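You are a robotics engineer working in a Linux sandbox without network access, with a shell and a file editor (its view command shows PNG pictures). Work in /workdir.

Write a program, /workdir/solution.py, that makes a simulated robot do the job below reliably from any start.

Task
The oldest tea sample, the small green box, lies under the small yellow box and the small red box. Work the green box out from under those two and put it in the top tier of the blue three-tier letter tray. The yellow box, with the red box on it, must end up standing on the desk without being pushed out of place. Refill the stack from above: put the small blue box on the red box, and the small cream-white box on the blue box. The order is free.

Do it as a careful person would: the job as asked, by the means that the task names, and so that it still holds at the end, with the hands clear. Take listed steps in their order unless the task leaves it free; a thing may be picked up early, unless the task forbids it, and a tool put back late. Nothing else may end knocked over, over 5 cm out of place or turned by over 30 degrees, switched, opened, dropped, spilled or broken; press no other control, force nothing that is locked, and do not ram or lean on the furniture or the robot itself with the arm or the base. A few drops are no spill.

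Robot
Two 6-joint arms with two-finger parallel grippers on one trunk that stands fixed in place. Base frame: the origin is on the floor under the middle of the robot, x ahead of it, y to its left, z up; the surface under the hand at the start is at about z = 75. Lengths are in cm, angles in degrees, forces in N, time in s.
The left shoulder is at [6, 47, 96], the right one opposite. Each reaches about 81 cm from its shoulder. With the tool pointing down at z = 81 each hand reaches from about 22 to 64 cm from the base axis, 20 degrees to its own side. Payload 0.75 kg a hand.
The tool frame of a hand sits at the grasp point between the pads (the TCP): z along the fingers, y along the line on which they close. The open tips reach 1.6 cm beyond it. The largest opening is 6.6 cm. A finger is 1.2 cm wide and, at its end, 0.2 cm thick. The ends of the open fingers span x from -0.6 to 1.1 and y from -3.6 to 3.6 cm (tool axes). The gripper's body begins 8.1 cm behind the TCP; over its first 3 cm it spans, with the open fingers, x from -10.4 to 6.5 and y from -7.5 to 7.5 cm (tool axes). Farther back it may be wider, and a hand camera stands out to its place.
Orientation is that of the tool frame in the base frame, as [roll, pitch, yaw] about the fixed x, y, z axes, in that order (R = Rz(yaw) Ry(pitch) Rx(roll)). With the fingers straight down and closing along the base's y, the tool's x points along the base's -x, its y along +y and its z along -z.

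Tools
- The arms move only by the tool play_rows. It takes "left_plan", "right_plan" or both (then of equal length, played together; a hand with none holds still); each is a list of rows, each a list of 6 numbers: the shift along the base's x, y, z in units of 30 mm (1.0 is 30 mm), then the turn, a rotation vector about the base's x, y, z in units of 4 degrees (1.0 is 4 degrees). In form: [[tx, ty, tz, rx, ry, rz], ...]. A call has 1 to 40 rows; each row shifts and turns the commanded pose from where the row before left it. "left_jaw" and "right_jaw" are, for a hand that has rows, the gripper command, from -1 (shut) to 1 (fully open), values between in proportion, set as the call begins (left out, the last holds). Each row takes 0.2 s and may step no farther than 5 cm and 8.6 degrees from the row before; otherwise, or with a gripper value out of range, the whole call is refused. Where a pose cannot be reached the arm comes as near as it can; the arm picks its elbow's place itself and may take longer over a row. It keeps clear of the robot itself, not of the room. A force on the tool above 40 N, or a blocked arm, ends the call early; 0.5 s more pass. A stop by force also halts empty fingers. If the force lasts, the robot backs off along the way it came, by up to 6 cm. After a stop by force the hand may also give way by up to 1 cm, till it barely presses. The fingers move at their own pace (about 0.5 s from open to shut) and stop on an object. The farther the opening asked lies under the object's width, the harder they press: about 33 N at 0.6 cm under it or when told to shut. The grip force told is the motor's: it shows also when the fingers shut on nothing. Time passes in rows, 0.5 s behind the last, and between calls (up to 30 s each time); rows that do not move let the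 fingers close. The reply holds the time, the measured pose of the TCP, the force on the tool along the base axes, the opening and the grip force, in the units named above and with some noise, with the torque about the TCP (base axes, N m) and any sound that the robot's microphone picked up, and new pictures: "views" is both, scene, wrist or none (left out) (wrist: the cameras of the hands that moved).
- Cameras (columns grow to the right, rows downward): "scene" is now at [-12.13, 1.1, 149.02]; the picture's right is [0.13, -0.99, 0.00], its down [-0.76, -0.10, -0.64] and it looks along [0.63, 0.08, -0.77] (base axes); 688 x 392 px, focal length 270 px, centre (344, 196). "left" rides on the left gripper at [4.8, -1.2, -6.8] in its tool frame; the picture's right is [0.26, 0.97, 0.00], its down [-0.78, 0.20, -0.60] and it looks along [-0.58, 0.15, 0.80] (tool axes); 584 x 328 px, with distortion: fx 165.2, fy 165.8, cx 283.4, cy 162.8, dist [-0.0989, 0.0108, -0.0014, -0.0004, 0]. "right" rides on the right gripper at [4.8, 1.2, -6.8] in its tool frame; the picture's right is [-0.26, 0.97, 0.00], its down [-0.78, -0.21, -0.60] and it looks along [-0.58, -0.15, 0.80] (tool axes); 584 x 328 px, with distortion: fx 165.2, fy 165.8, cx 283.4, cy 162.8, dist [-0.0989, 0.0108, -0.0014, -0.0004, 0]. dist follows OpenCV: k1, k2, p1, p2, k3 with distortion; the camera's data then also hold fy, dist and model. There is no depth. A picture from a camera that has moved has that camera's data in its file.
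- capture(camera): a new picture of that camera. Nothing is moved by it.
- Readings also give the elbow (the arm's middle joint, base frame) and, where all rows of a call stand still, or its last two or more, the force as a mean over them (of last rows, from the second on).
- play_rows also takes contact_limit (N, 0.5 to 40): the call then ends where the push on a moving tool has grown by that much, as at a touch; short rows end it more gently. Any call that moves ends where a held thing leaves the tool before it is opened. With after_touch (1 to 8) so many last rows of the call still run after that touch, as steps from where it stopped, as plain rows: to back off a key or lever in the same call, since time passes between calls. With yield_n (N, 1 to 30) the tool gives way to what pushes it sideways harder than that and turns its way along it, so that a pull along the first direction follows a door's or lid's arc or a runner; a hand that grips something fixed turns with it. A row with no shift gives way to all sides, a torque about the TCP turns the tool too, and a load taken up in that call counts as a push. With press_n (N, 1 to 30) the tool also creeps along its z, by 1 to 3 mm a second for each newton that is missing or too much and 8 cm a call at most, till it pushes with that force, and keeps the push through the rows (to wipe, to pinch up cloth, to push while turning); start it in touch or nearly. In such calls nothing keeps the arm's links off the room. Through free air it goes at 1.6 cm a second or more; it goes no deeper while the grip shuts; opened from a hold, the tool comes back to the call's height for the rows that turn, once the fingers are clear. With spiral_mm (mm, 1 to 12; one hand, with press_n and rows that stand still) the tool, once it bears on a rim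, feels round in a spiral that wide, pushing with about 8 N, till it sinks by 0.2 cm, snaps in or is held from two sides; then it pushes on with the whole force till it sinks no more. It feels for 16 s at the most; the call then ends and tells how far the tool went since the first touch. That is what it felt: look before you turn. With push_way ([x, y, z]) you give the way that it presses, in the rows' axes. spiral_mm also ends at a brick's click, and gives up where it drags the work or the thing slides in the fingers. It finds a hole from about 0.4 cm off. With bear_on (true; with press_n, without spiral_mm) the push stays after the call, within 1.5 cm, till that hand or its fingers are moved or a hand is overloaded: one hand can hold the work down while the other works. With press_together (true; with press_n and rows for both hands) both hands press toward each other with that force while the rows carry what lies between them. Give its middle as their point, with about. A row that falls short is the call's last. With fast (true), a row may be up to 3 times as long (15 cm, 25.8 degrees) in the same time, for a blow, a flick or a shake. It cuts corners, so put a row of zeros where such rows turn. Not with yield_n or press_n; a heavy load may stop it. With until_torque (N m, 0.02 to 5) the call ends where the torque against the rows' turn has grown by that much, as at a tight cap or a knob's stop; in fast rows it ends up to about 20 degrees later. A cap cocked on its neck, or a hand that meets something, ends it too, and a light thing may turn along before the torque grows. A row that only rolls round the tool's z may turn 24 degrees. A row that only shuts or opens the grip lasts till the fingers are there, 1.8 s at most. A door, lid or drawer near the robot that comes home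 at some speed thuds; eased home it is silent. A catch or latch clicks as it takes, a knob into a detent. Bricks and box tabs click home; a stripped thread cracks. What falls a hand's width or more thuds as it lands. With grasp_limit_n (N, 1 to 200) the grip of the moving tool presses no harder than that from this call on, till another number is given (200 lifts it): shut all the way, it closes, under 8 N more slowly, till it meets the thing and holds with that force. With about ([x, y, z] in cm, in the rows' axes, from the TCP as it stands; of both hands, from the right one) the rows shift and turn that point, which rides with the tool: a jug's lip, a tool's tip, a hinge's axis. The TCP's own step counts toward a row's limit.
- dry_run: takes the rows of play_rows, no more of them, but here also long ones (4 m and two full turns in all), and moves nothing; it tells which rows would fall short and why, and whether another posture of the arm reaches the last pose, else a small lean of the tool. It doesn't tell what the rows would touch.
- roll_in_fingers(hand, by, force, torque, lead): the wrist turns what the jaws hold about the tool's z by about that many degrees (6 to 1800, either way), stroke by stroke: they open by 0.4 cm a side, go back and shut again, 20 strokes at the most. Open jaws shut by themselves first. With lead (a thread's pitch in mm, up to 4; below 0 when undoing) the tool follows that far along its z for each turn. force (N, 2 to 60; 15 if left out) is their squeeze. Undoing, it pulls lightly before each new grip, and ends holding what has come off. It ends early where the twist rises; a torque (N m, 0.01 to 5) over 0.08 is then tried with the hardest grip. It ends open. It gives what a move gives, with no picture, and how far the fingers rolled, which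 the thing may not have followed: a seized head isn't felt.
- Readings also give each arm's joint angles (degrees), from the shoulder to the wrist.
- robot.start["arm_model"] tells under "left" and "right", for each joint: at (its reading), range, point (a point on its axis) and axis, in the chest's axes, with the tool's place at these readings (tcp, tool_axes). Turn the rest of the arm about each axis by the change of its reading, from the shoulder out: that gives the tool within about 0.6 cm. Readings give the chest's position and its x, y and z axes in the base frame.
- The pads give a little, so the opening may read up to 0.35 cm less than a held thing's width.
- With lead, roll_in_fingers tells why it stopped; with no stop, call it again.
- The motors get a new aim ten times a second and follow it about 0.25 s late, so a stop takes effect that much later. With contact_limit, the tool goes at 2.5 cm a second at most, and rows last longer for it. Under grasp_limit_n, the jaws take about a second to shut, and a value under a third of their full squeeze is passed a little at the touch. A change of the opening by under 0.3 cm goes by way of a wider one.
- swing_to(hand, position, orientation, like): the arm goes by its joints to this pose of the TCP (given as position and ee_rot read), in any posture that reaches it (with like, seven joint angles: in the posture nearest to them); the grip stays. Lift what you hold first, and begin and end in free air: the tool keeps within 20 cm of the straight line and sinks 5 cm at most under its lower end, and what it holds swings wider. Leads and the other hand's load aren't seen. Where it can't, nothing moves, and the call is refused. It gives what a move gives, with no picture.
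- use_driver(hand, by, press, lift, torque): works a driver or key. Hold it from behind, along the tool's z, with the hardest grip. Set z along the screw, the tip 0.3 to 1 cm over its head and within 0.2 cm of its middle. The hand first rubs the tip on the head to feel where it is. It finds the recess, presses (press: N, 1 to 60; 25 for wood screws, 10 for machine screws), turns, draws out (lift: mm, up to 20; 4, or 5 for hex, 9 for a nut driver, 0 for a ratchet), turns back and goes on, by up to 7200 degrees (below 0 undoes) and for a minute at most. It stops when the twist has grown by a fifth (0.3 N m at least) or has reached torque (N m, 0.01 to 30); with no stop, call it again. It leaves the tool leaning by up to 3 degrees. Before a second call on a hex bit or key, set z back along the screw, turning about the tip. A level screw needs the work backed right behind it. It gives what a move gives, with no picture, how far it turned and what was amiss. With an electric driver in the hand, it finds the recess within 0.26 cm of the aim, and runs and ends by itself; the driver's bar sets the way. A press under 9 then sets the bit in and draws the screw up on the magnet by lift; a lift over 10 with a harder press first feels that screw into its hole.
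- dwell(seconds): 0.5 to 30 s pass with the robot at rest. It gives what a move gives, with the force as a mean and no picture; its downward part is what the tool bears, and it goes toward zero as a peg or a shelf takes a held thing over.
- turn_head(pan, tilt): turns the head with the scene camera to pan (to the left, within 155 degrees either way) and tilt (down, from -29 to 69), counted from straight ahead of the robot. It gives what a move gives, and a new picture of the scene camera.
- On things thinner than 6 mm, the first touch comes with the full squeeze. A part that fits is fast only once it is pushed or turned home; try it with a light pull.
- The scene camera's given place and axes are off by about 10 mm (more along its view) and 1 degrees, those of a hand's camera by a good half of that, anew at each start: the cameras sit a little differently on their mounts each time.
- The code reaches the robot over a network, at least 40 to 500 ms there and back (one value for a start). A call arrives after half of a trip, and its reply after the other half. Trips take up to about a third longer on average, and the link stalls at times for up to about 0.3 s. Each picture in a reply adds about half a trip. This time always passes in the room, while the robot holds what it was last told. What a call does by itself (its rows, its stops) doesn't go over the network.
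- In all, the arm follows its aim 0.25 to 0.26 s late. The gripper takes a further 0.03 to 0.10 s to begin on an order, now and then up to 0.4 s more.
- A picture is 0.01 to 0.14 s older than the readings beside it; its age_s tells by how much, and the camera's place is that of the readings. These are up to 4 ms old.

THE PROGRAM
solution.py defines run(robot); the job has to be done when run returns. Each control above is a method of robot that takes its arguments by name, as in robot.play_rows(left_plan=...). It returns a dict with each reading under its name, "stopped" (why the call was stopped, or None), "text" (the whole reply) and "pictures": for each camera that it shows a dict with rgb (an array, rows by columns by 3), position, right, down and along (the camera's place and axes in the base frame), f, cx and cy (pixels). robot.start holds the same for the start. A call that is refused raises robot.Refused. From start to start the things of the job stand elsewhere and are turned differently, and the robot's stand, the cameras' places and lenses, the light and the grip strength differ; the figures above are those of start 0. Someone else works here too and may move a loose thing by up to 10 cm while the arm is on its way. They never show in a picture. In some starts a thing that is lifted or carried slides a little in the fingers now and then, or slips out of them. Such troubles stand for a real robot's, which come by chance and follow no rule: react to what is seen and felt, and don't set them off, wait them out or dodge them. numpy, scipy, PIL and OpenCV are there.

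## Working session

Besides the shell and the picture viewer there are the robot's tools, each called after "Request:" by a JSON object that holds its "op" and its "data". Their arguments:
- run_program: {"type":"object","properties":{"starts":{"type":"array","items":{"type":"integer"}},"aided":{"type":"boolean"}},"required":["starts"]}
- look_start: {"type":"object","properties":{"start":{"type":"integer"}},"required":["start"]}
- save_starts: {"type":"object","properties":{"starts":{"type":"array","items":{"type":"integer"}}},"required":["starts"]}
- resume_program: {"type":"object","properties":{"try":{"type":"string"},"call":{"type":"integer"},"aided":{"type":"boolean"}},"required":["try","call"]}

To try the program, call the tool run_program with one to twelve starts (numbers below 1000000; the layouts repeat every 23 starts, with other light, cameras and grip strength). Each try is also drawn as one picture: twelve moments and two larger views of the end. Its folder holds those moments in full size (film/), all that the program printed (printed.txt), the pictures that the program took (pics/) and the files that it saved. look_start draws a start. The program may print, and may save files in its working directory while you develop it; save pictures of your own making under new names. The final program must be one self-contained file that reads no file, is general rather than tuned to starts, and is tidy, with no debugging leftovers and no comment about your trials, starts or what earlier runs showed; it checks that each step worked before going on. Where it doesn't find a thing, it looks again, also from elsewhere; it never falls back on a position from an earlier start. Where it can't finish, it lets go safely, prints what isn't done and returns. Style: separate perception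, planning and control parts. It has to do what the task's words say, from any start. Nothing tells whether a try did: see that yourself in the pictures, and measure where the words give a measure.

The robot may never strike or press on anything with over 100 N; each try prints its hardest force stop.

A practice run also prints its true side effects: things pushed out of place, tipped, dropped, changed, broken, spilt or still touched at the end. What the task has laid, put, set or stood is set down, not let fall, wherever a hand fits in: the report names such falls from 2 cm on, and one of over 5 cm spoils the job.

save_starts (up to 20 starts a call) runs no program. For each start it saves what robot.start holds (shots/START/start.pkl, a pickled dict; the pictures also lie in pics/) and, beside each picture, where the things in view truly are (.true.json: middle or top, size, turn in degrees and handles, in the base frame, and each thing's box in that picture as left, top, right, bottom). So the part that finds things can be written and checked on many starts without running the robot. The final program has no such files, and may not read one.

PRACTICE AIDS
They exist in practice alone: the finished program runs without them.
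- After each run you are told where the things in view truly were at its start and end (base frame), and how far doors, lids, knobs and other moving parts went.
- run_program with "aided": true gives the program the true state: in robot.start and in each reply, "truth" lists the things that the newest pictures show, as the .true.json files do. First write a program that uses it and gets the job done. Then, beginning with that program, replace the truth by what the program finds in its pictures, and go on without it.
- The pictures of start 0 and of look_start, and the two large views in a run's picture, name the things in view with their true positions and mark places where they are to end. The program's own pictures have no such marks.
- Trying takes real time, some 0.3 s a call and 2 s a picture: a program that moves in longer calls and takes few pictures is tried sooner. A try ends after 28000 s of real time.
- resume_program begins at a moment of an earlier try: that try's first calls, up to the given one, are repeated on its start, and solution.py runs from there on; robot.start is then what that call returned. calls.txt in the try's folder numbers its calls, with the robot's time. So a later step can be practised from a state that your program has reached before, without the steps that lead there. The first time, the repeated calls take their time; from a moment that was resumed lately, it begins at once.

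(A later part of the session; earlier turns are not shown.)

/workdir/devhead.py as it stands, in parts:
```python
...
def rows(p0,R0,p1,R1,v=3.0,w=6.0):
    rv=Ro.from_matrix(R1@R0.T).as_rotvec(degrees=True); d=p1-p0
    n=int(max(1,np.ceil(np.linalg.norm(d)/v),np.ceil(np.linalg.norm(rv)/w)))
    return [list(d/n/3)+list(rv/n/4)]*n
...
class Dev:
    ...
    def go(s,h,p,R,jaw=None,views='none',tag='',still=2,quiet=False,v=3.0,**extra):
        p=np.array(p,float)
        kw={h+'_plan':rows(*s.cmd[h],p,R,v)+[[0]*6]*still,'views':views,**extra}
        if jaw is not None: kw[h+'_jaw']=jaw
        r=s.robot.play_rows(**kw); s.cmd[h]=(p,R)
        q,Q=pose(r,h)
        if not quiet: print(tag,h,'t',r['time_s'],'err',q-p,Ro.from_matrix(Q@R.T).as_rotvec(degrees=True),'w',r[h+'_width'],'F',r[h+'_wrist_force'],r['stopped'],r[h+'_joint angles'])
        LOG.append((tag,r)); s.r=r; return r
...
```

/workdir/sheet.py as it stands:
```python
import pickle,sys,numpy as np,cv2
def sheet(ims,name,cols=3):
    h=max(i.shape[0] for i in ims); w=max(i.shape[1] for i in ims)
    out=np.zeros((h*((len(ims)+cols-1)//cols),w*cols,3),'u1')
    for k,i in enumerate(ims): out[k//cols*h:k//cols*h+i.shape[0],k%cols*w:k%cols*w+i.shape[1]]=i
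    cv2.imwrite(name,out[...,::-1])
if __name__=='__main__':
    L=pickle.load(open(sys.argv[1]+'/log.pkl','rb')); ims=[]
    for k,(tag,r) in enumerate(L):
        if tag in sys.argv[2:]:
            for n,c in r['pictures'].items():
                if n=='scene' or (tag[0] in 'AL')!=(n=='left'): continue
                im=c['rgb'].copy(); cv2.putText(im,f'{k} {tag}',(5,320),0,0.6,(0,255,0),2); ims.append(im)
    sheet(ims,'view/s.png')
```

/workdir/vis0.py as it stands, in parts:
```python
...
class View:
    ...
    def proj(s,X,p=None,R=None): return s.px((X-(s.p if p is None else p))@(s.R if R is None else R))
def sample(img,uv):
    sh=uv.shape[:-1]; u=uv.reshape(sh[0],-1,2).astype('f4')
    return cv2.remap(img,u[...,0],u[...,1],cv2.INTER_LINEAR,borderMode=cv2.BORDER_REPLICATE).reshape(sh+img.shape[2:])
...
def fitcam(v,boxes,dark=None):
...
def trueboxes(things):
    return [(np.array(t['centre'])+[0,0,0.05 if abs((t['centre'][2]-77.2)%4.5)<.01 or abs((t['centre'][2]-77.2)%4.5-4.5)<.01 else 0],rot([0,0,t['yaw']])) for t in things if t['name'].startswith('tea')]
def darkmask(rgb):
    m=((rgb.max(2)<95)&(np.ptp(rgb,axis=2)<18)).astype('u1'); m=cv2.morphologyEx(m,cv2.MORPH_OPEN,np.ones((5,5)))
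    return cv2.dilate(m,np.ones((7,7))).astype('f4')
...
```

View /workdir/view/s.png

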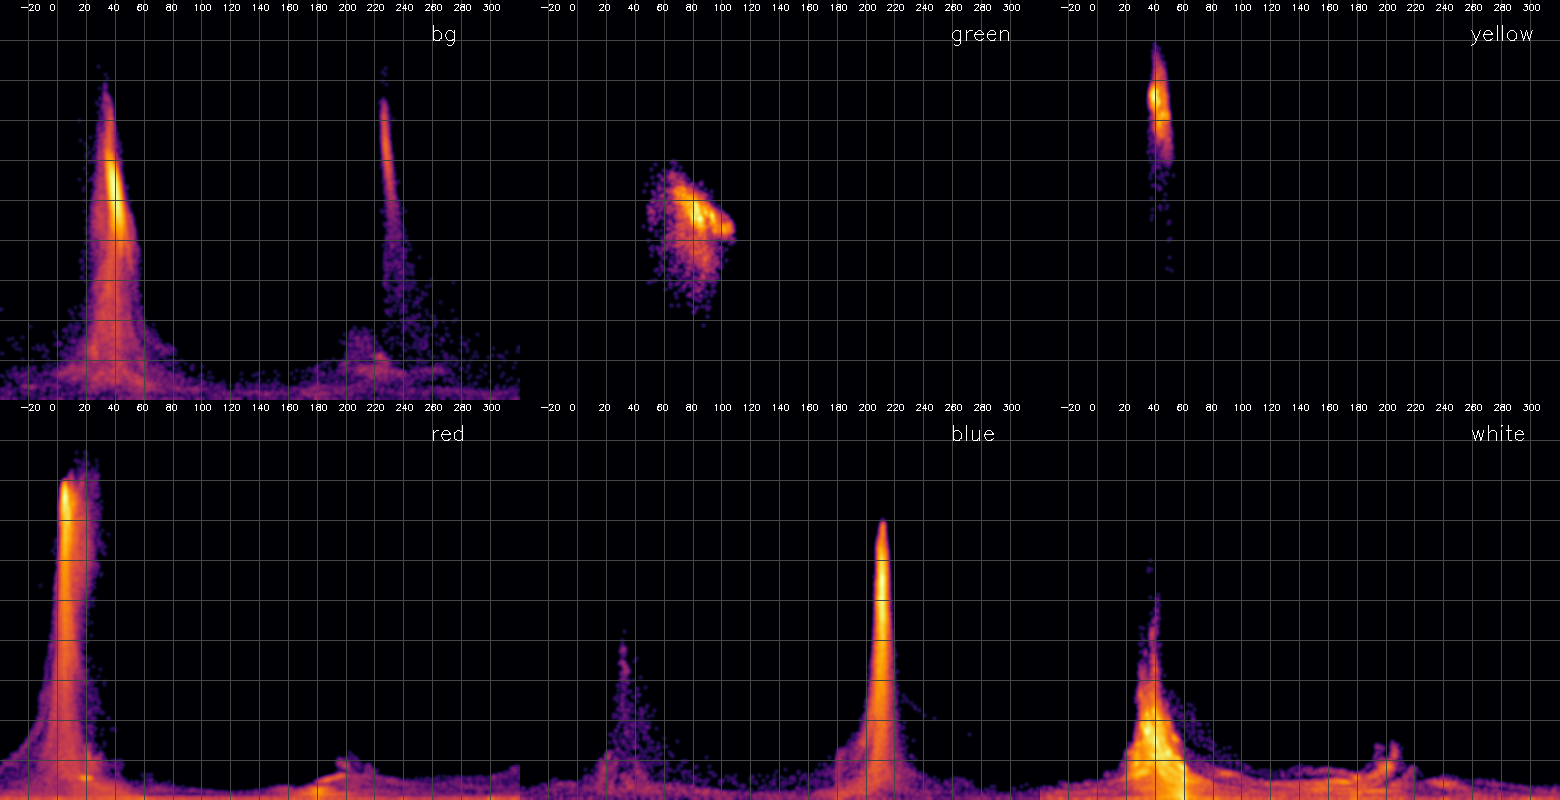

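```bash
cd /workdir; cat > tr.py <<'EOF'
from vis0 import *
from sheet import sheet
L=pickle.load(open('runs/005_start4/log.pkl','rb')); B=trueboxes(L[0][1]['truth']); ims=[]
for k,n,x,y in((3,'scene',290,50),(11,'right',200,170),(8,'left',170,70),(26,'right',0,0)):
    v=View(L[k][1]['pictures'][n]); p,R,sd,inl,uv,ok=fitcam(v,B,darkmask(v.rgb))
    im=cv2.resize(v.rgb[y:y+155,x:x+210],None,fx=3.5,fy=3.5,interpolation=cv2.INTER_CUBIC)
    def line(a,b,col):
        X=np.linspace(a,b,14); u=v.proj(X,p,R)
        for q,d in zip(u,(X-p)@R[:,2]):
            if d>3: cv2.circle(im,tuple(np.round((q-[x,y]+0.5)*3.5-0.5).astype(int)),1,col,-1)
    for z in(75,85.8,96.6):
        line([53,-12.5,z],[53,17.5,z],(255,255,0)); line([53,-12.5,z+3],[53,17.5,z+3],(0,255,0)); line([53,-12.5,z+5],[53,17.5,z+5],(255,0,0))
    for yy in(-12.5,17.5): line([53,yy,101.6],[77,yy,101.6],(255,0,0)); line([53,yy,96.6],[77,yy,96.6],(255,255,0))
    line([77,-12.5,101.6],[77,17.5,101.6],(255,0,0))
    for z,col in((83.3,(0,255,255)),):
        line([17,-20,z],[17,30,z],col)
    ims.append(im)
sheet(ims,'view/s.png',2)
# platform edge by triangulation
EOF
python3 tr.py
```

```text
(no output)
```

View /workdir/view/s.png

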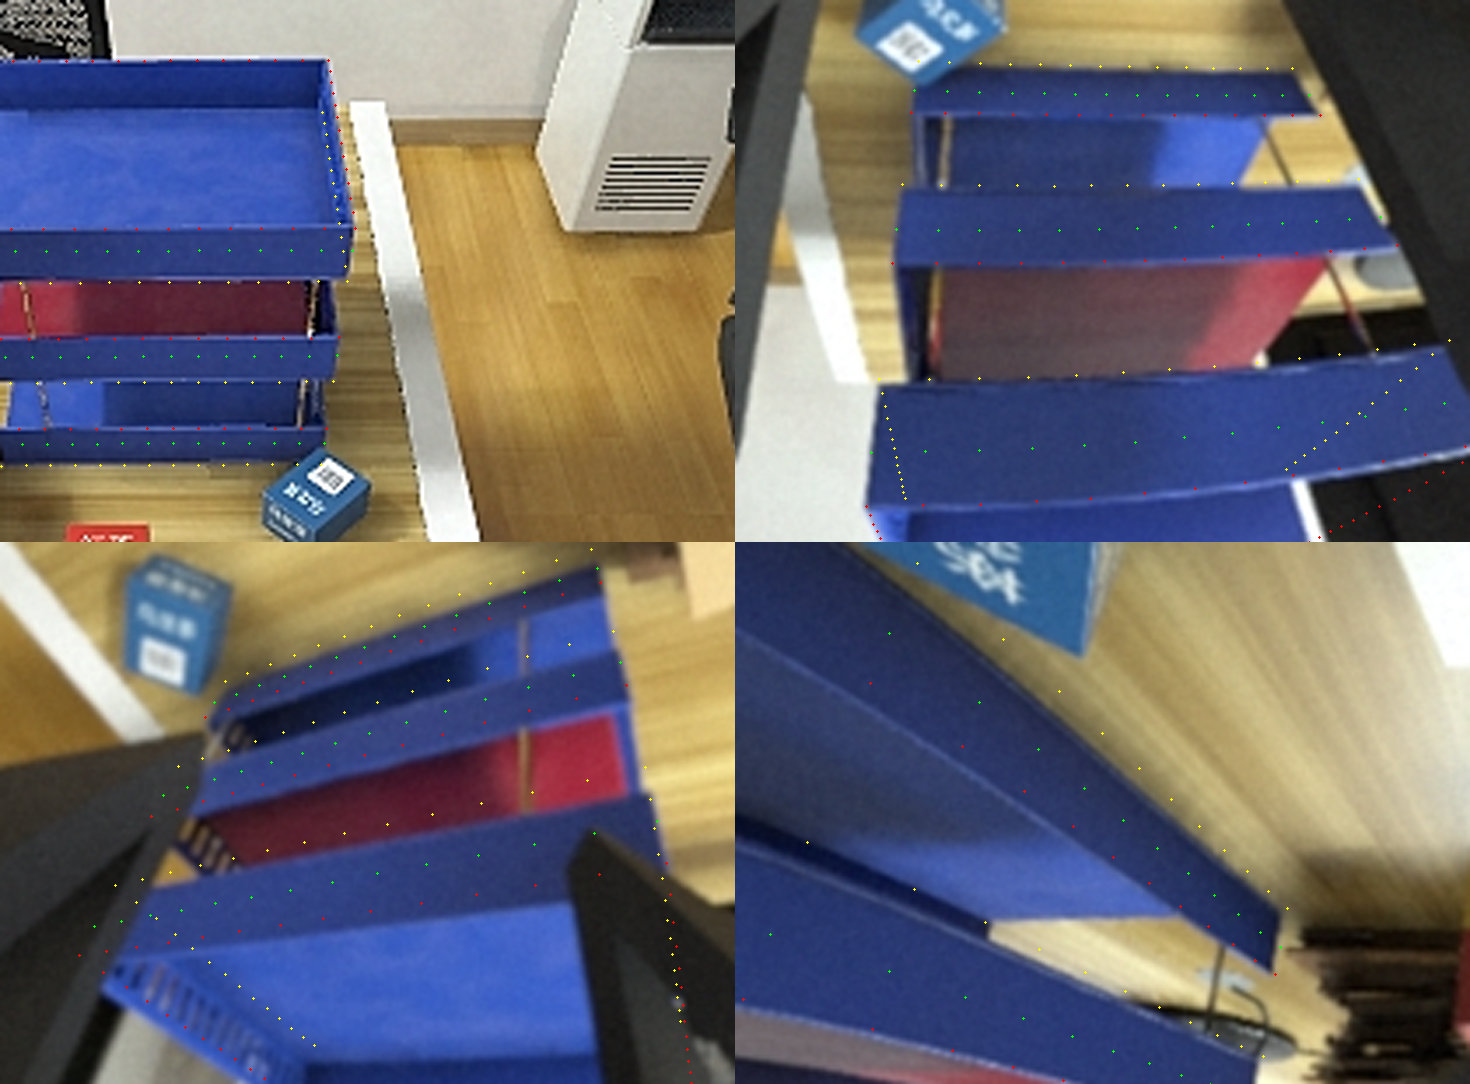

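```bash
cd /workdir; cat > pl.py <<'EOF'
from vis0 import *
from sheet import sheet
L=pickle.load(open('runs/005_start4/log.pkl','rb')); B=trueboxes(L[0][1]['truth'])
xs=np.arange(10,24,0.05); zs=np.arange(76,88,0.05); tot=np.zeros((len(zs),len(xs),3))
for j,(k,n) in enumerate(((3,'scene'),(11,'right'),(26,'right'),(31,'right'),(0,'right'))):
    v=View(L[k][1]['pictures'][n]); p,R,sd,inl,uv,ok=fitcam(v,B,darkmask(v.rgb))
    g=np.hypot(cv2.Sobel(v.img,cv2.CV_32F,1,0),cv2.Sobel(v.img,cv2.CV_32F,0,1)).sum(2)
    X,Z,Y=np.meshgrid(xs,zs,np.linspace(-8,22,30)); P=np.stack([X,Y,Z],-1)
    u=v.proj(P,p,R); ok=(u>2).all(-1)&(u<np.array(v.rgb.shape[1::-1])-2).all(-1)
    G=sample(g,u); s=((G/(G+100))*ok).sum(-1)/np.maximum(ok.sum(-1),5)
    tot[...,j%3]=np.maximum(tot[...,j%3],(s/s.max())**3)
im=cv2.resize((tot[::-1]*255).astype('u1'),None,fx=2.5,fy=2.5)
for x in range(10,24): cv2.line(im,((x-10)*50,0),((x-10)*50,600),(90,90,90)); cv2.putText(im,str(x),((x-10)*50,12),0,.4,(255,255,255))
for z in range(76,88): cv2.line(im,(0,600-(z-76)*50),(700,600-(z-76)*50),(90,90,90)); cv2.putText(im,str(z),(0,600-(z-76)*50),0,.4,(255,255,255))
ims=[]
for k in(11,30,31,32):
    a=L[k][1]['pictures']['right']['rgb'][90:230,190:380]; ims.append(cv2.resize(a,None,fx=2.2,fy=2.15,interpolation=cv2.INTER_CUBIC))
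f=np.vstack([np.hstack(ims[:2]),np.hstack(ims[2:])])[:600]
cv2.imwrite('view/s.png',np.hstack([im,f])[...,::-1])
EOF
python3 pl.py
```

```text
(no output)
```

View /workdir/view/s.png

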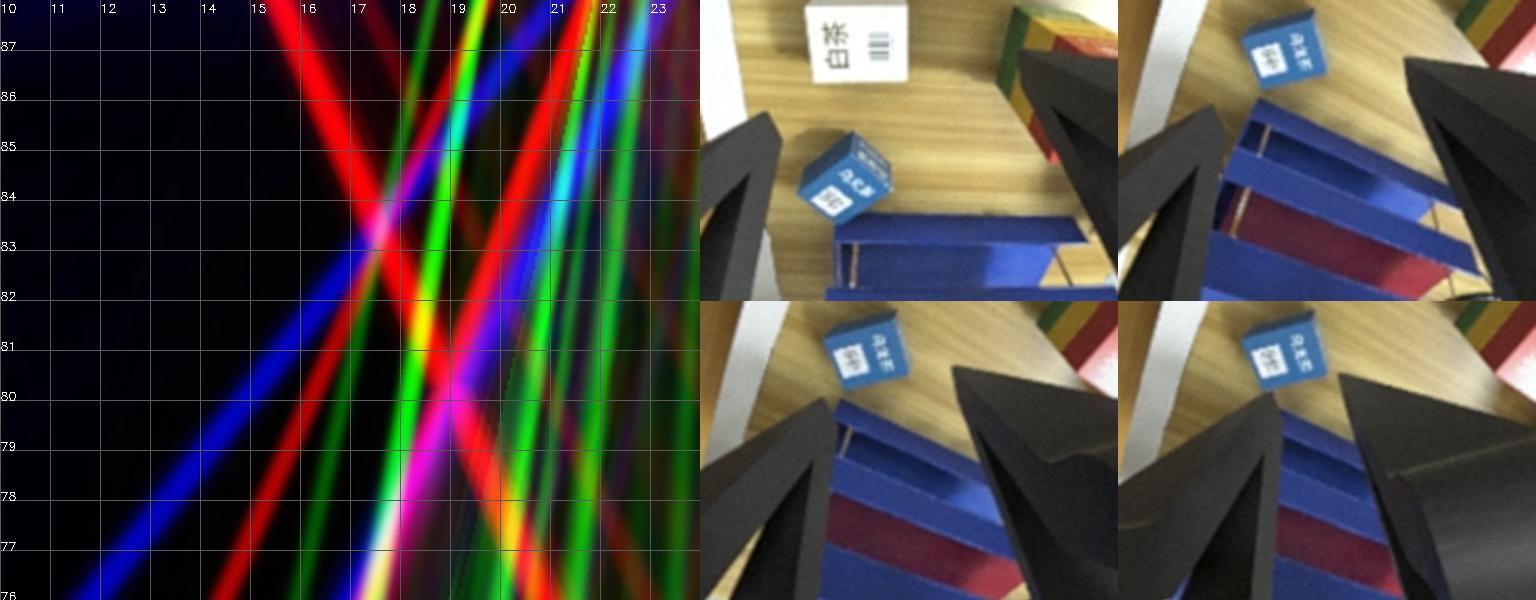

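```bash
cd /workdir; cat > geo0.py <<'EOF'
import numpy as np
from scipy.spatial.transform import Rotation as Ro
def rot(v): return Ro.from_rotvec(v,degrees=True).as_matrix()
def tool(az,tilt): return rot([0,0,az])@rot([0,180-tilt,0])
SH={'left':np.array([6,47,96.]),'right':np.array([6,-47,96.])}
L1,L2,L3=30.585,30.0,20.0
def ik(h,p,R):
    w=p-L3*R[:,2]-SH[h]; d=np.linalg.norm(w); az=np.degrees(np.arctan2(w[1],w[0]))
    dd=min(d,L1+L2-1e-3); down=np.degrees(np.arccos(w[2]/d))
    fore=down+np.degrees(np.arccos((dd*dd+L2*L2-L1*L1)/(2*dd*L2)))
    F=rot([0,0,az])@rot([0,fore,0]); a,q,b=Ro.from_matrix(F.T@R).as_euler('ZYZ',degrees=True)
    return d,az,a,q,b,F
def slab(lo,hi,step=0.9):
    g=[np.linspace(a,b,int(np.ceil((b-a)/step))+1) for a,b in zip(lo,hi)]
    P=np.stack(np.meshgrid(*g,indexing='ij'),-1).reshape(-1,3)
    return P[((P==lo)|(P==hi)).sum(1)>=2]
SEC=np.array([[1.6,-.4,.9,0,.25],[0,-.9,1.3,.1,.9],[-2,-1.6,2,.3,1.8],[-4,-2.5,3,.45,2.4],[-5.2,-2.6,3.1,.55,2.55],[-5.6,-1.7,2.1,.55,2.55],[-7.5,-1.7,2.1,.55,2.55]])[::-1]
def hand(w=3.3):
    parts={}
    z=np.arange(1.6,-7.5,-0.5); s=[np.interp(z,SEC[:,0],SEC[:,i]) for i in range(1,5)]
    f=np.vstack([np.c_[x,w+y,z] for x in(s[0],(s[0]+s[1])/2,s[1]) for y in(s[2],s[3])])
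    parts['finger']=np.vstack([f,f*[1,-1,1]])
    parts['rail']=slab([-1.7,-7.5,-9.9],[2.2,7.5,-7.5])
    parts['cam']=slab([-.8,-2.2,-.8],[.8,2.2,.8])@rot([0,-36,0]).T+[5.1,0,-8]
    parts['d405']=slab([-2.1,-2.2,-1.3],[2.1,2.2,1.3])@rot([0,25,0]).T+[-8.3,0,-11.3]
    parts['motor']=slab([-3.5,-2.5,-13],[2.2,2.5,-9.9])
    a=np.arange(0,6.28,0.4); parts['wrist']=np.vstack([np.c_[3.3*np.cos(a),3.3*np.sin(a),0*a+z] for z in np.arange(-13.3,-21,-1.)])
    return parts
def sdf(X,c,R,h):
    q=np.abs((X-c)@R)-h
    return np.linalg.norm(np.maximum(q,0),axis=-1)+np.minimum(q.max(-1),0)
PLAT=(np.array([-2.5,0,79.8]),np.eye(3),np.array([20,70,3.5]))
def clear(p,R,obs,w=3.3):
    return {k:min(sdf(P@R.T+p,*o).min() for o in obs).round(2) for k,P in hand(w).items()}
EOF
cp devhead.py solution.py; cat >> solution.py <<'EOF'
def run(robot):
    d=Dev(robot); out=[]
    d.go('left',[26,32,110],tool(-20,0),quiet=True); r=d.go('right',[28,-10,100],tool(45,10),quiet=True)
    tests=[(90,0,x,-10) for x in(22,22.5,23,23.5,24,24.5,25)]+[(0,t,x,5.8) for t in(40,45,50,55) for x in(26.5,27.5,28,28.5,29.5)]+[(0,0,x,-15) for x in(22,23,24,25)]+[(45,0,x,-12) for x in(22,23,24)]
    for az,t,x,y in tests:
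        a=np.array([x,y,92.]); b=np.array([x,y,77.]); R=tool(az,t)
        r0=rows(*d.cmd['right'],a,R,10,20)
        res=robot.dry_run(right_plan=r0+rows(a,R,b,R,0.5))
        txt=res['text']
        import re
        m=re.search(r'\(row (\d+): (.*?); short by ([\d.]+)',txt)
        z=None if not m else 92-0.5*(int(m[1])-len(r0))
        out.append((az,t,x,y,z,m and m[2],m and m[3]))
    pickle.dump(out,open('dry.pkl','wb'))
EOF
```

```text
(no output)
```

Request:
{"op": "run_program", "data": {"starts": [4]}}

```text
start 4: the program ran to its end; ended at 10 s after 36 calls; force stops 0; side effects: none; picture: runs/006_start4/film.png
truly, at the start (base frame, cm): tea sample box middle [32.0, 5.8, 77.2], turned -90.0 degrees; out-tray stack upper tier top [65.0, 2.5, 97.0], turned -90.0 degrees; tea sample box middle [46.4, -11.2, 77.2], turned 45.0 degrees; tea sample box middle [32.0, 5.8, 86.2], turned -90.0 degrees; tea sample box middle [31.6, -10.1, 77.2], turned -176.0 degrees; tea sample box middle [32.0, 5.8, 81.7], turned -90.0 degrees; tied bundle of flat boxes middle [42.5, 36.0, 82.5], turned -86.0 degrees; red ledger middle [65.0, 3.0, 87.4], turned -90.0 degrees; out-tray stack middle [65.0, 2.5, 88.3], turned -90.0 degrees; flat gift box middle [43.4, 34.6, 77.8], turned -94.0 degrees
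truly, at the end (base frame, cm): tea sample box middle [32.0, 5.8, 77.2], turned -90.0 degrees; out-tray stack upper tier top [65.0, 2.5, 97.0], turned -90.0 degrees; tea sample box middle [46.4, -11.2, 77.2], turned 45.0 degrees; tea sample box middle [32.0, 5.8, 86.2], turned -90.0 degrees; tea sample box middle [31.6, -10.1, 77.2], turned -176.0 degrees; tea sample box middle [32.0, 5.8, 81.7], turned -90.0 degrees; tied bundle of flat boxes middle [42.5, 36.0, 82.5], turned -86.0 degrees; flat gift box middle [43.4, 34.6, 77.8], turned -94.0 degrees; flat gift box middle [43.4, 36.1, 77.0], turned -87.0 degrees; flat gift box middle [42.4, 35.3, 76.2], turned -90.0 degrees; flat gift box middle [42.5, 35.6, 75.4], turned -90.0 degrees; out-tray stack middle [65.0, 2.5, 88.3], turned -90.0 degrees; red ledger middle [65.0, 3.0, 87.4], turned -90.0 degrees
```

```bash
cd /workdir; python3 -c "
from geo0 import *
import pickle
for az,t,x,y,z,why,sh in pickle.load(open('runs/006_start4/dry.pkl','rb')):
    zz=77 if z is None else z+float(sh)
    print(az,t,x,'block at',z,(why or '')[-12:],sh,{k:float(v) for k,v in clear(np.array([x,y,zz]),tool(az,t),[PLAT]).items() if v<2})
"
```

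```text
90 0 22 block at 82.0 robot's body 0.7 {'finger': 0.12}
90 0 22.5 block at 81.0 robot's body 0.6 {'finger': 0.17}
90 0 23 block at 80.0 robot's body 0.5 {'finger': 0.16}
90 0 23.5 block at 78.5 robot's body 0.7 {'finger': 0.33}
90 0 24 block at None  None {'finger': 0.65, 'rail': 1.2}
90 0 24.5 block at None  None {'finger': 1.15, 'rail': 1.2}
90 0 25 block at None  None {'finger': 1.65, 'rail': 1.2}
0 40 26.5 block at 81.0 robot's body 0.3 {'cam': 0.07}
0 40 27.5 block at 80.5 robot's body 0.5 {'cam': -0.02}
0 40 28 block at 80.5 robot's body 0.4 {'cam': 0.48}
0 40 28.5 block at None  None {'cam': 0.98, 'wrist': 1.77}
0 40 29.5 block at None  None {'cam': 1.98, 'wrist': 1.99}
0 45 26.5 block at 81.5 robot's body 0.6 {'cam': 0.06}
0 45 27.5 block at 81.5 robot's body 0.4 {'cam': -0.01}
0 45 28 block at 81.5 robot's body 0.3 {'cam': 0.32}
0 45 28.5 block at None  None {'cam': 0.82, 'motor': 1.12, 'wrist': 0.77}
0 45 29.5 block at None  None {'cam': 1.82, 'motor': 1.83, 'wrist': 0.81}
0 50 26.5 block at 82.5 robot's body 0.4 {'cam': 0.04}
0 50 27.5 block at 82.5 robot's body 0.3 {'cam': -0.01}
0 50 28 block at 82.5 robot's body 0.3 {'cam': 0.24}
0 50 28.5 block at None  None {'cam': 0.74, 'motor': 0.22, 'wrist': -0.28}
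0 50 29.5 block at None  None {'cam': 1.74, 'motor': 0.73, 'wrist': -0.28}
0 55 26.5 block at 83.0 robot's body 0.7 {'cam': -0.0}
0 55 27.5 block at 83.0 robot's body 0.7 {'cam': -0.0}
0 55 28 block at 83.0 robot's body 0.7 {'cam': 0.24}
0 55 28.5 block at 78.5 robot's body 0.3 {'rail': 1.63, 'cam': 0.71, 'motor': 0.45, 'wrist': 0.43}
0 55 29.5 block at 77.5 robot's body 0.7 {'cam': 1.71, 'motor': 0.56, 'wrist': -0.17}
0 0 22 block at None  None {'finger': 1.43, 'cam': 0.58}
0 0 23 block at None  None {'cam': 0.62}
0 0 24 block at None  None {'cam': 1.35}
0 0 25 block at None  None {}
45 0 22 block at 81.0 robot's body 0.8 {'finger': -0.1}
45 0 23 block at 79.0 robot's body 0.6 {'finger': -0.3}
45 0 24 block at None  None {'finger': 0.22, 'rail': 1.2, 'cam': 1.35}
```

```bash
cd /workdir; sed -i 's/3.3\*np.cos(a),3.3\*np.sin(a)/3.0*np.cos(a),3.0*np.sin(a)/' geo0.py; cat > feas.py <<'EOF'
from geo0 import *
import json
I=np.eye(3); HALF=np.array([3.75,3,2.25])
HP=np.vstack(list(hand(3.3).values()))
BOX=slab(-HALF,HALF,1.0)
def walls(ty): return [(np.array([53.2,ty,99.1]),I,np.array([.2,15,2.5])),(np.array([76.8,ty,99.1]),I,np.array([.2,15,2.5])),(np.array([65,ty-14.8,99.1]),I,np.array([12,.2,2.5]))]
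for h,tilt,off in(('right',47,(-2.7,1.25)),('right',40,(-2.7,1.25)),('right',40,(-2,1.5)),('right',33,(-2,1.5)),('left',35,(-1,1.2))):
  for ty in(2.5,-2.5):
    res=[]
    for az in (np.arange(0,90,5) if h=='right' else np.arange(-90,0,5)):
        R=tool(az,tilt); Z=rot([0,0,az])
        for x in np.arange(57,72,1.):
            for y in np.arange(ty-11,ty+10.5,1.):
                c=np.array([x,y,99.25]); p=c+Z@[off[0],0,off[1]]
                d=ik(h,p+[0,0,1],R)[0]; d2=ik(h,p+[0,0,6],R)[0]
                if d>60.3: continue
                X=np.vstack([HP[::2]@R.T+p,BOX@Z.T+c])
                res.append((min(sdf(X,*o).min() for o in walls(ty)),d,d2,az,x,y))
    res=np.array(res)
    for lim in(60.3,59,57.5):
        r=res[res[:,1]<lim] if len(res) else res
        print(h,tilt,off,ty,lim,r[r[:,0].argmax()].round(1) if len(r) else None)
EOF
time python3 feas.py
```

```text
right 47 (-2.7, 1.25) 2.5 60.3 [ 0.7 60.2 62.   5.  63.  -4.5]
right 47 (-2.7, 1.25) 2.5 59 [ 0.2 58.5 60.3 50.  62.  -1.5]
right 47 (-2.7, 1.25) 2.5 57.5 [ 0.1 56.  57.9 10.  59.  -5.5]
right 47 (-2.7, 1.25) -2.5 60.3 [ 2.5 60.2 62.  40.  67.  -4.5]
right 47 (-2.7, 1.25) -2.5 59 [ 1.5 58.9 60.7 40.  66.  -5.5]
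right 47 (-2.7, 1.25) -2.5 57.5 [  0.8  57.2  59.1   0.   63.  -10.5]
right 40 (-2.7, 1.25) 2.5 60.3 [ 0.3 59.9 61.8 30.  62.  -2.5]
right 40 (-2.7, 1.25) 2.5 59 [ 0.2 58.8 60.7 50.  61.  -3.5]
right 40 (-2.7, 1.25) 2.5 57.5 [ 0.1 56.4 58.4 35.  59.  -4.5]
right 40 (-2.7, 1.25) -2.5 60.3 [ 1.4 59.6 61.6  0.  63.  -9.5]
right 40 (-2.7, 1.25) -2.5 59 [ 1.1 58.8 60.8  5.  63.  -9.5]
right 40 (-2.7, 1.25) -2.5 57.5 [ 0.3 57.4 59.4 25.  63.  -8.5]
right 40 (-2, 1.5) 2.5 60.3 [ 0.4 60.  62.  20.  61.  -3.5]
right 40 (-2, 1.5) 2.5 59 [ 0.2 57.6 59.6 25.  59.  -4.5]
right 40 (-2, 1.5) 2.5 57.5 [ 0.  57.  59.  25.  59.  -5.5]
right 40 (-2, 1.5) -2.5 60.3 [ 1.5 60.  61.9 45.  64.  -6.5]
right 40 (-2, 1.5) -2.5 59 [ 1.1 58.8 60.7  5.  62.  -9.5]
right 40 (-2, 1.5) -2.5 57.5 [  0.4  57.4  59.5   5.   61.  -10.5]
right 33 (-2, 1.5) 2.5 60.3 [ 0.2 59.9 61.9 25.  59.  -4.5]
right 33 (-2, 1.5) 2.5 59 [ 0.1 58.9 61.  20.  58.  -5.5]
right 33 (-2, 1.5) 2.5 57.5 [-0.  56.9 59.  40.  57.  -6.5]
right 33 (-2, 1.5) -2.5 60.3 [  1.2  60.1  62.2   0.   61.  -10.5]
right 33 (-2, 1.5) -2.5 59 [  0.6  58.8  60.9   5.   60.  -10.5]
right 33 (-2, 1.5) -2.5 57.5 [  0.2  57.4  59.5  20.   60.  -10.5]
left 35 (-1, 1.2) 2.5 60.3 [  2.8  60.2  62.2 -40.   65.   12.5]
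left 35 (-1, 1.2) 2.5 59 [  1.5  58.9  60.9 -35.   63.   11.5]
left 35 (-1, 1.2) 2.5 57.5 [  0.8  57.4  59.5 -15.   61.   12.5]
left 35 (-1, 1.2) -2.5 60.3 [  0.9  60.2  62.2 -30.   62.    7.5]
left 35 (-1, 1.2) -2.5 59 [  0.1  58.5  60.5 -20.   59.    7.5]
left 35 (-1, 1.2) -2.5 57.5 [ -0.1  57.   59.1 -35.   57.    6.5]
real	0m9.261s
user	0m9.429s
sys	0m0.028s
```

```bash
cd /workdir; cat > feas.py <<'EOF'
from geo0 import *
I=np.eye(3); HALF=np.array([3.75,3,2.25])
HP=np.vstack(list(hand(3.3).values()))
BOX=slab(-HALF,HALF,1.0)
def walls(ty): return [(np.array([53.2,ty,99.1]),I,np.array([.2,15,2.5])),(np.array([76.8,ty,99.1]),I,np.array([.2,15,2.5])),(np.array([65,ty-14.8,99.1]),I,np.array([12,.2,2.5]))]
h='right'
for tilt,off in((46,(-2.5,1.75)),(42,(-2.5,1.75))):
 for pitch in(0,4,8):
  for ty in(2.5,):
    res=[]
    for az in np.arange(0,90,5):
        R=tool(az,tilt-pitch); Z=rot([0,0,az])@rot([0,pitch,0]); lowest=(BOX@Z.T)[:,2].min()
        for x in np.arange(57,68,1.):
            for y in np.arange(ty-11,ty,1.):
                c=np.array([x,y,97-lowest]); p=c+Z@[off[0],0,off[1]]
                d=ik(h,p+[0,0,.5],R)[0]; d2=ik(h,p+[0,0,6.5],tool(az,tilt))[0]
                if d>60.3: continue
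                X=np.vstack([HP[::2]@R.T+p,BOX@Z.T+c])
                res.append((min(sdf(X,*o).min() for o in walls(ty)),d,d2,az,x,y))
    res=np.array(res)
    print(tilt,pitch,*[res[res[:,1]<lim][res[res[:,1]<lim][:,0].argmax()].round(1) for lim in(59,58)])
from scipy.spatial import cKDTree as T
for sy in(5.8,0.8):
 for tB,xB,s,lift,tA in((46,29.5,2,1.5,12),(46,29.5,2,1.0,10),(42,29.5,2.5,1.5,12),(46,29.5,2.5,1.5,8),(44,29.3,2.5,1.2,10)):
    RA=tool(0,-tA); pA=np.array([32.6+s,sy,81.9+lift])-1.6*RA[:,2]; A=np.vstack(list(hand(3.0).values()))@RA.T+pA
    pair=(np.array([32+s,sy,84+lift]),I,np.array([3.75,3,4.5]))
    print(sy,tB,xB,s,lift,tA,'A reach',np.round(ik('left',pA,RA)[:5],1))
    for dy,az,w in((0,0,3.3),(2,0,3),(4,3,3),(6,7,3),(8,12,3)):
        RB=tool(az,tB); pB=np.array([xB,sy+dy,79.0]); Bp=np.vstack(list(hand(w).values()))@RB.T+pB
        if sy>3: print('    ',dy,np.round(ik('right',pB,RB)[:5],1),'plat',sdf(Bp,*PLAT).min().round(1),'pair',{k:float(v) for k,v in clear(pB,RB,[pair],w).items() if v<2.5},'A',T(A).query(Bp)[0].min().round(1))
EOF
time python3 feas.py
```

```text
46 0 [ 0.4 58.9 61.1 45.  63.  -2.5] [ 0.3 58.  60.3 40.  62.  -2.5]
46 4 [ 0.6 59.  60.  35.  62.  -3.5] [ 0.4 57.8 58.9 45.  61.  -4.5]
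46 8 [ 0.5 58.7 58.7 20.  60.  -5.5] [ 0.5 58.  57.8 35.  60.  -5.5]
42 0 [ 0.4 58.8 61.2 45.  62.  -3.5] [ 0.2 57.5 59.9 45.  61.  -4.5]
42 4 [ 0.5 59.  60.1 35.  61.  -4.5] [ 0.2 57.8 59.  45.  60.  -5.5]
42 8 [ 0.2 58.9 58.8 50.  59.  -5.5] [-0.  56.7 56.7 30.  57.  -6.5]
5.8 46 29.5 2 1.5 12 A reach [ 53.5 -51.2  -9.5  78.7 -48.7]
     0 [ 53.7  80.2 -53.2  62.3 107.9] plat 1.8 pair {'finger': 0.89, 'd405': 2.46} A 1.6
     2 [ 55.6  80.6 -51.4  65.3 104.1] plat 1.8 pair {'finger': 0.75, 'd405': 2.46} A 1.7
     4 [ 56.9  80.7 -50.7  65.4  99.6] plat 1.7 pair {'finger': 0.56, 'd405': 2.43} A 1.6
     6 [ 57.9  80.8 -49.9  64.5  94.5] plat 1.6 pair {'finger': 0.24, 'd405': 2.49} A 2.1
     8 [ 58.7  80.7 -49.   62.6  88.6] plat 1.6 pair {'finger': 0.22} A 3.5
5.8 46 29.5 2 1.0 10 A reach [ 53.  -51.9  -8.1  76.  -49.5]
     0 [ 53.7  80.2 -53.2  62.3 107.9] plat 1.8 pair {'finger': 0.72} A 1.0
     2 [ 55.6  80.6 -51.4  65.3 104.1] plat 1.8 pair {'finger': 0.55} A 1.0
     4 [ 56.9  80.7 -50.7  65.4  99.6] plat 1.7 pair {'finger': 0.33} A 1.0
     6 [ 57.9  80.8 -49.9  64.5  94.5] plat 1.6 pair {'finger': 0.03} A 1.8
     8 [ 58.7  80.7 -49.   62.6  88.6] plat 1.6 pair {'finger': 0.22} A 3.6
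5.8 42 29.5 2.5 1.5 12 A reach [ 53.8 -50.8  -9.4  79.3 -48.4]
     0 [ 53.8  79.2 -48.5  61.3 104. ] plat 1.9 pair {'finger': 1.19, 'd405': 2.33} A 1.1
     2 [ 55.8  79.5 -46.8  64.6 100.6] plat 1.9 pair {'finger': 1.08, 'd405': 2.33} A 1.1
     4 [ 57.   79.8 -45.9  65.1  95.9] plat 1.8 pair {'finger': 0.89, 'd405': 2.28} A 1.1
     6 [ 58.1  79.9 -44.9  64.9  90.4] plat 1.7 pair {'finger': 0.6, 'd405': 2.38} A 1.9
     8 [ 59.   79.8 -43.7  63.8  84.1] plat 1.7 pair {'finger': 0.49} A 3.2
5.8 46 29.5 2.5 1.5 8 A reach [ 53.  -52.1  -6.5  75.2 -50.1]
     0 [ 53.7  80.2 -53.2  62.3 107.9] plat 1.8 pair {'finger': 1.27} A 1.3
     2 [ 55.6  80.6 -51.4  65.3 104.1] plat 1.8 pair {'finger': 1.17} A 1.3
     4 [ 56.9  80.7 -50.7  65.4  99.6] plat 1.7 pair {'finger': 0.97} A 1.3
     6 [ 57.9  80.8 -49.9  64.5  94.5] plat 1.6 pair {'finger': 0.73} A 1.9
     8 [ 58.7  80.7 -49.   62.6  88.6] plat 1.6 pair {'finger': 0.61} A 3.6
5.8 44 29.3 2.5 1.2 10 A reach [ 53.4 -51.4  -8.   76.8 -49.2]
     0 [ 53.7  79.9 -50.9  61.9 106.2] plat 1.6 pair {'finger': 1.28} A 1.3
     2 [ 55.7  80.3 -49.1  65.  102.6] plat 1.6 pair {'finger': 1.2} A 1.3
     4 [ 56.9  80.5 -48.3  65.3  98. ] plat 1.5 pair {'finger': 1.0} A 1.3
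     6 [ 58.   80.5 -47.5  64.7  92.7] plat 1.5 pair {'finger': 0.71} A 2.0
     8 [ 58.8  80.5 -46.4  63.2  86.6] plat 1.4 pair {'finger': 0.72} A 3.8
0.8 46 29.5 2 1.5 12 A reach [ 57.5 -54.4  -9.7  87.  -53.3]
0.8 46 29.5 2 1.0 10 A reach [ 57.  -55.   -8.2  84.  -53.7]
0.8 42 29.5 2.5 1.5 12 A reach [ 57.8 -54.   -9.7  87.9 -53. ]
0.8 46 29.5 2.5 1.5 8 A reach [ 56.9 -55.2  -6.6  83.3 -54.2]
0.8 44 29.3 2.5 1.2 10 A reach [ 57.3 -54.6  -8.2  85.1 -53.5]
real	0m2.857s
user	0m2.967s
sys	0m0.032s
```

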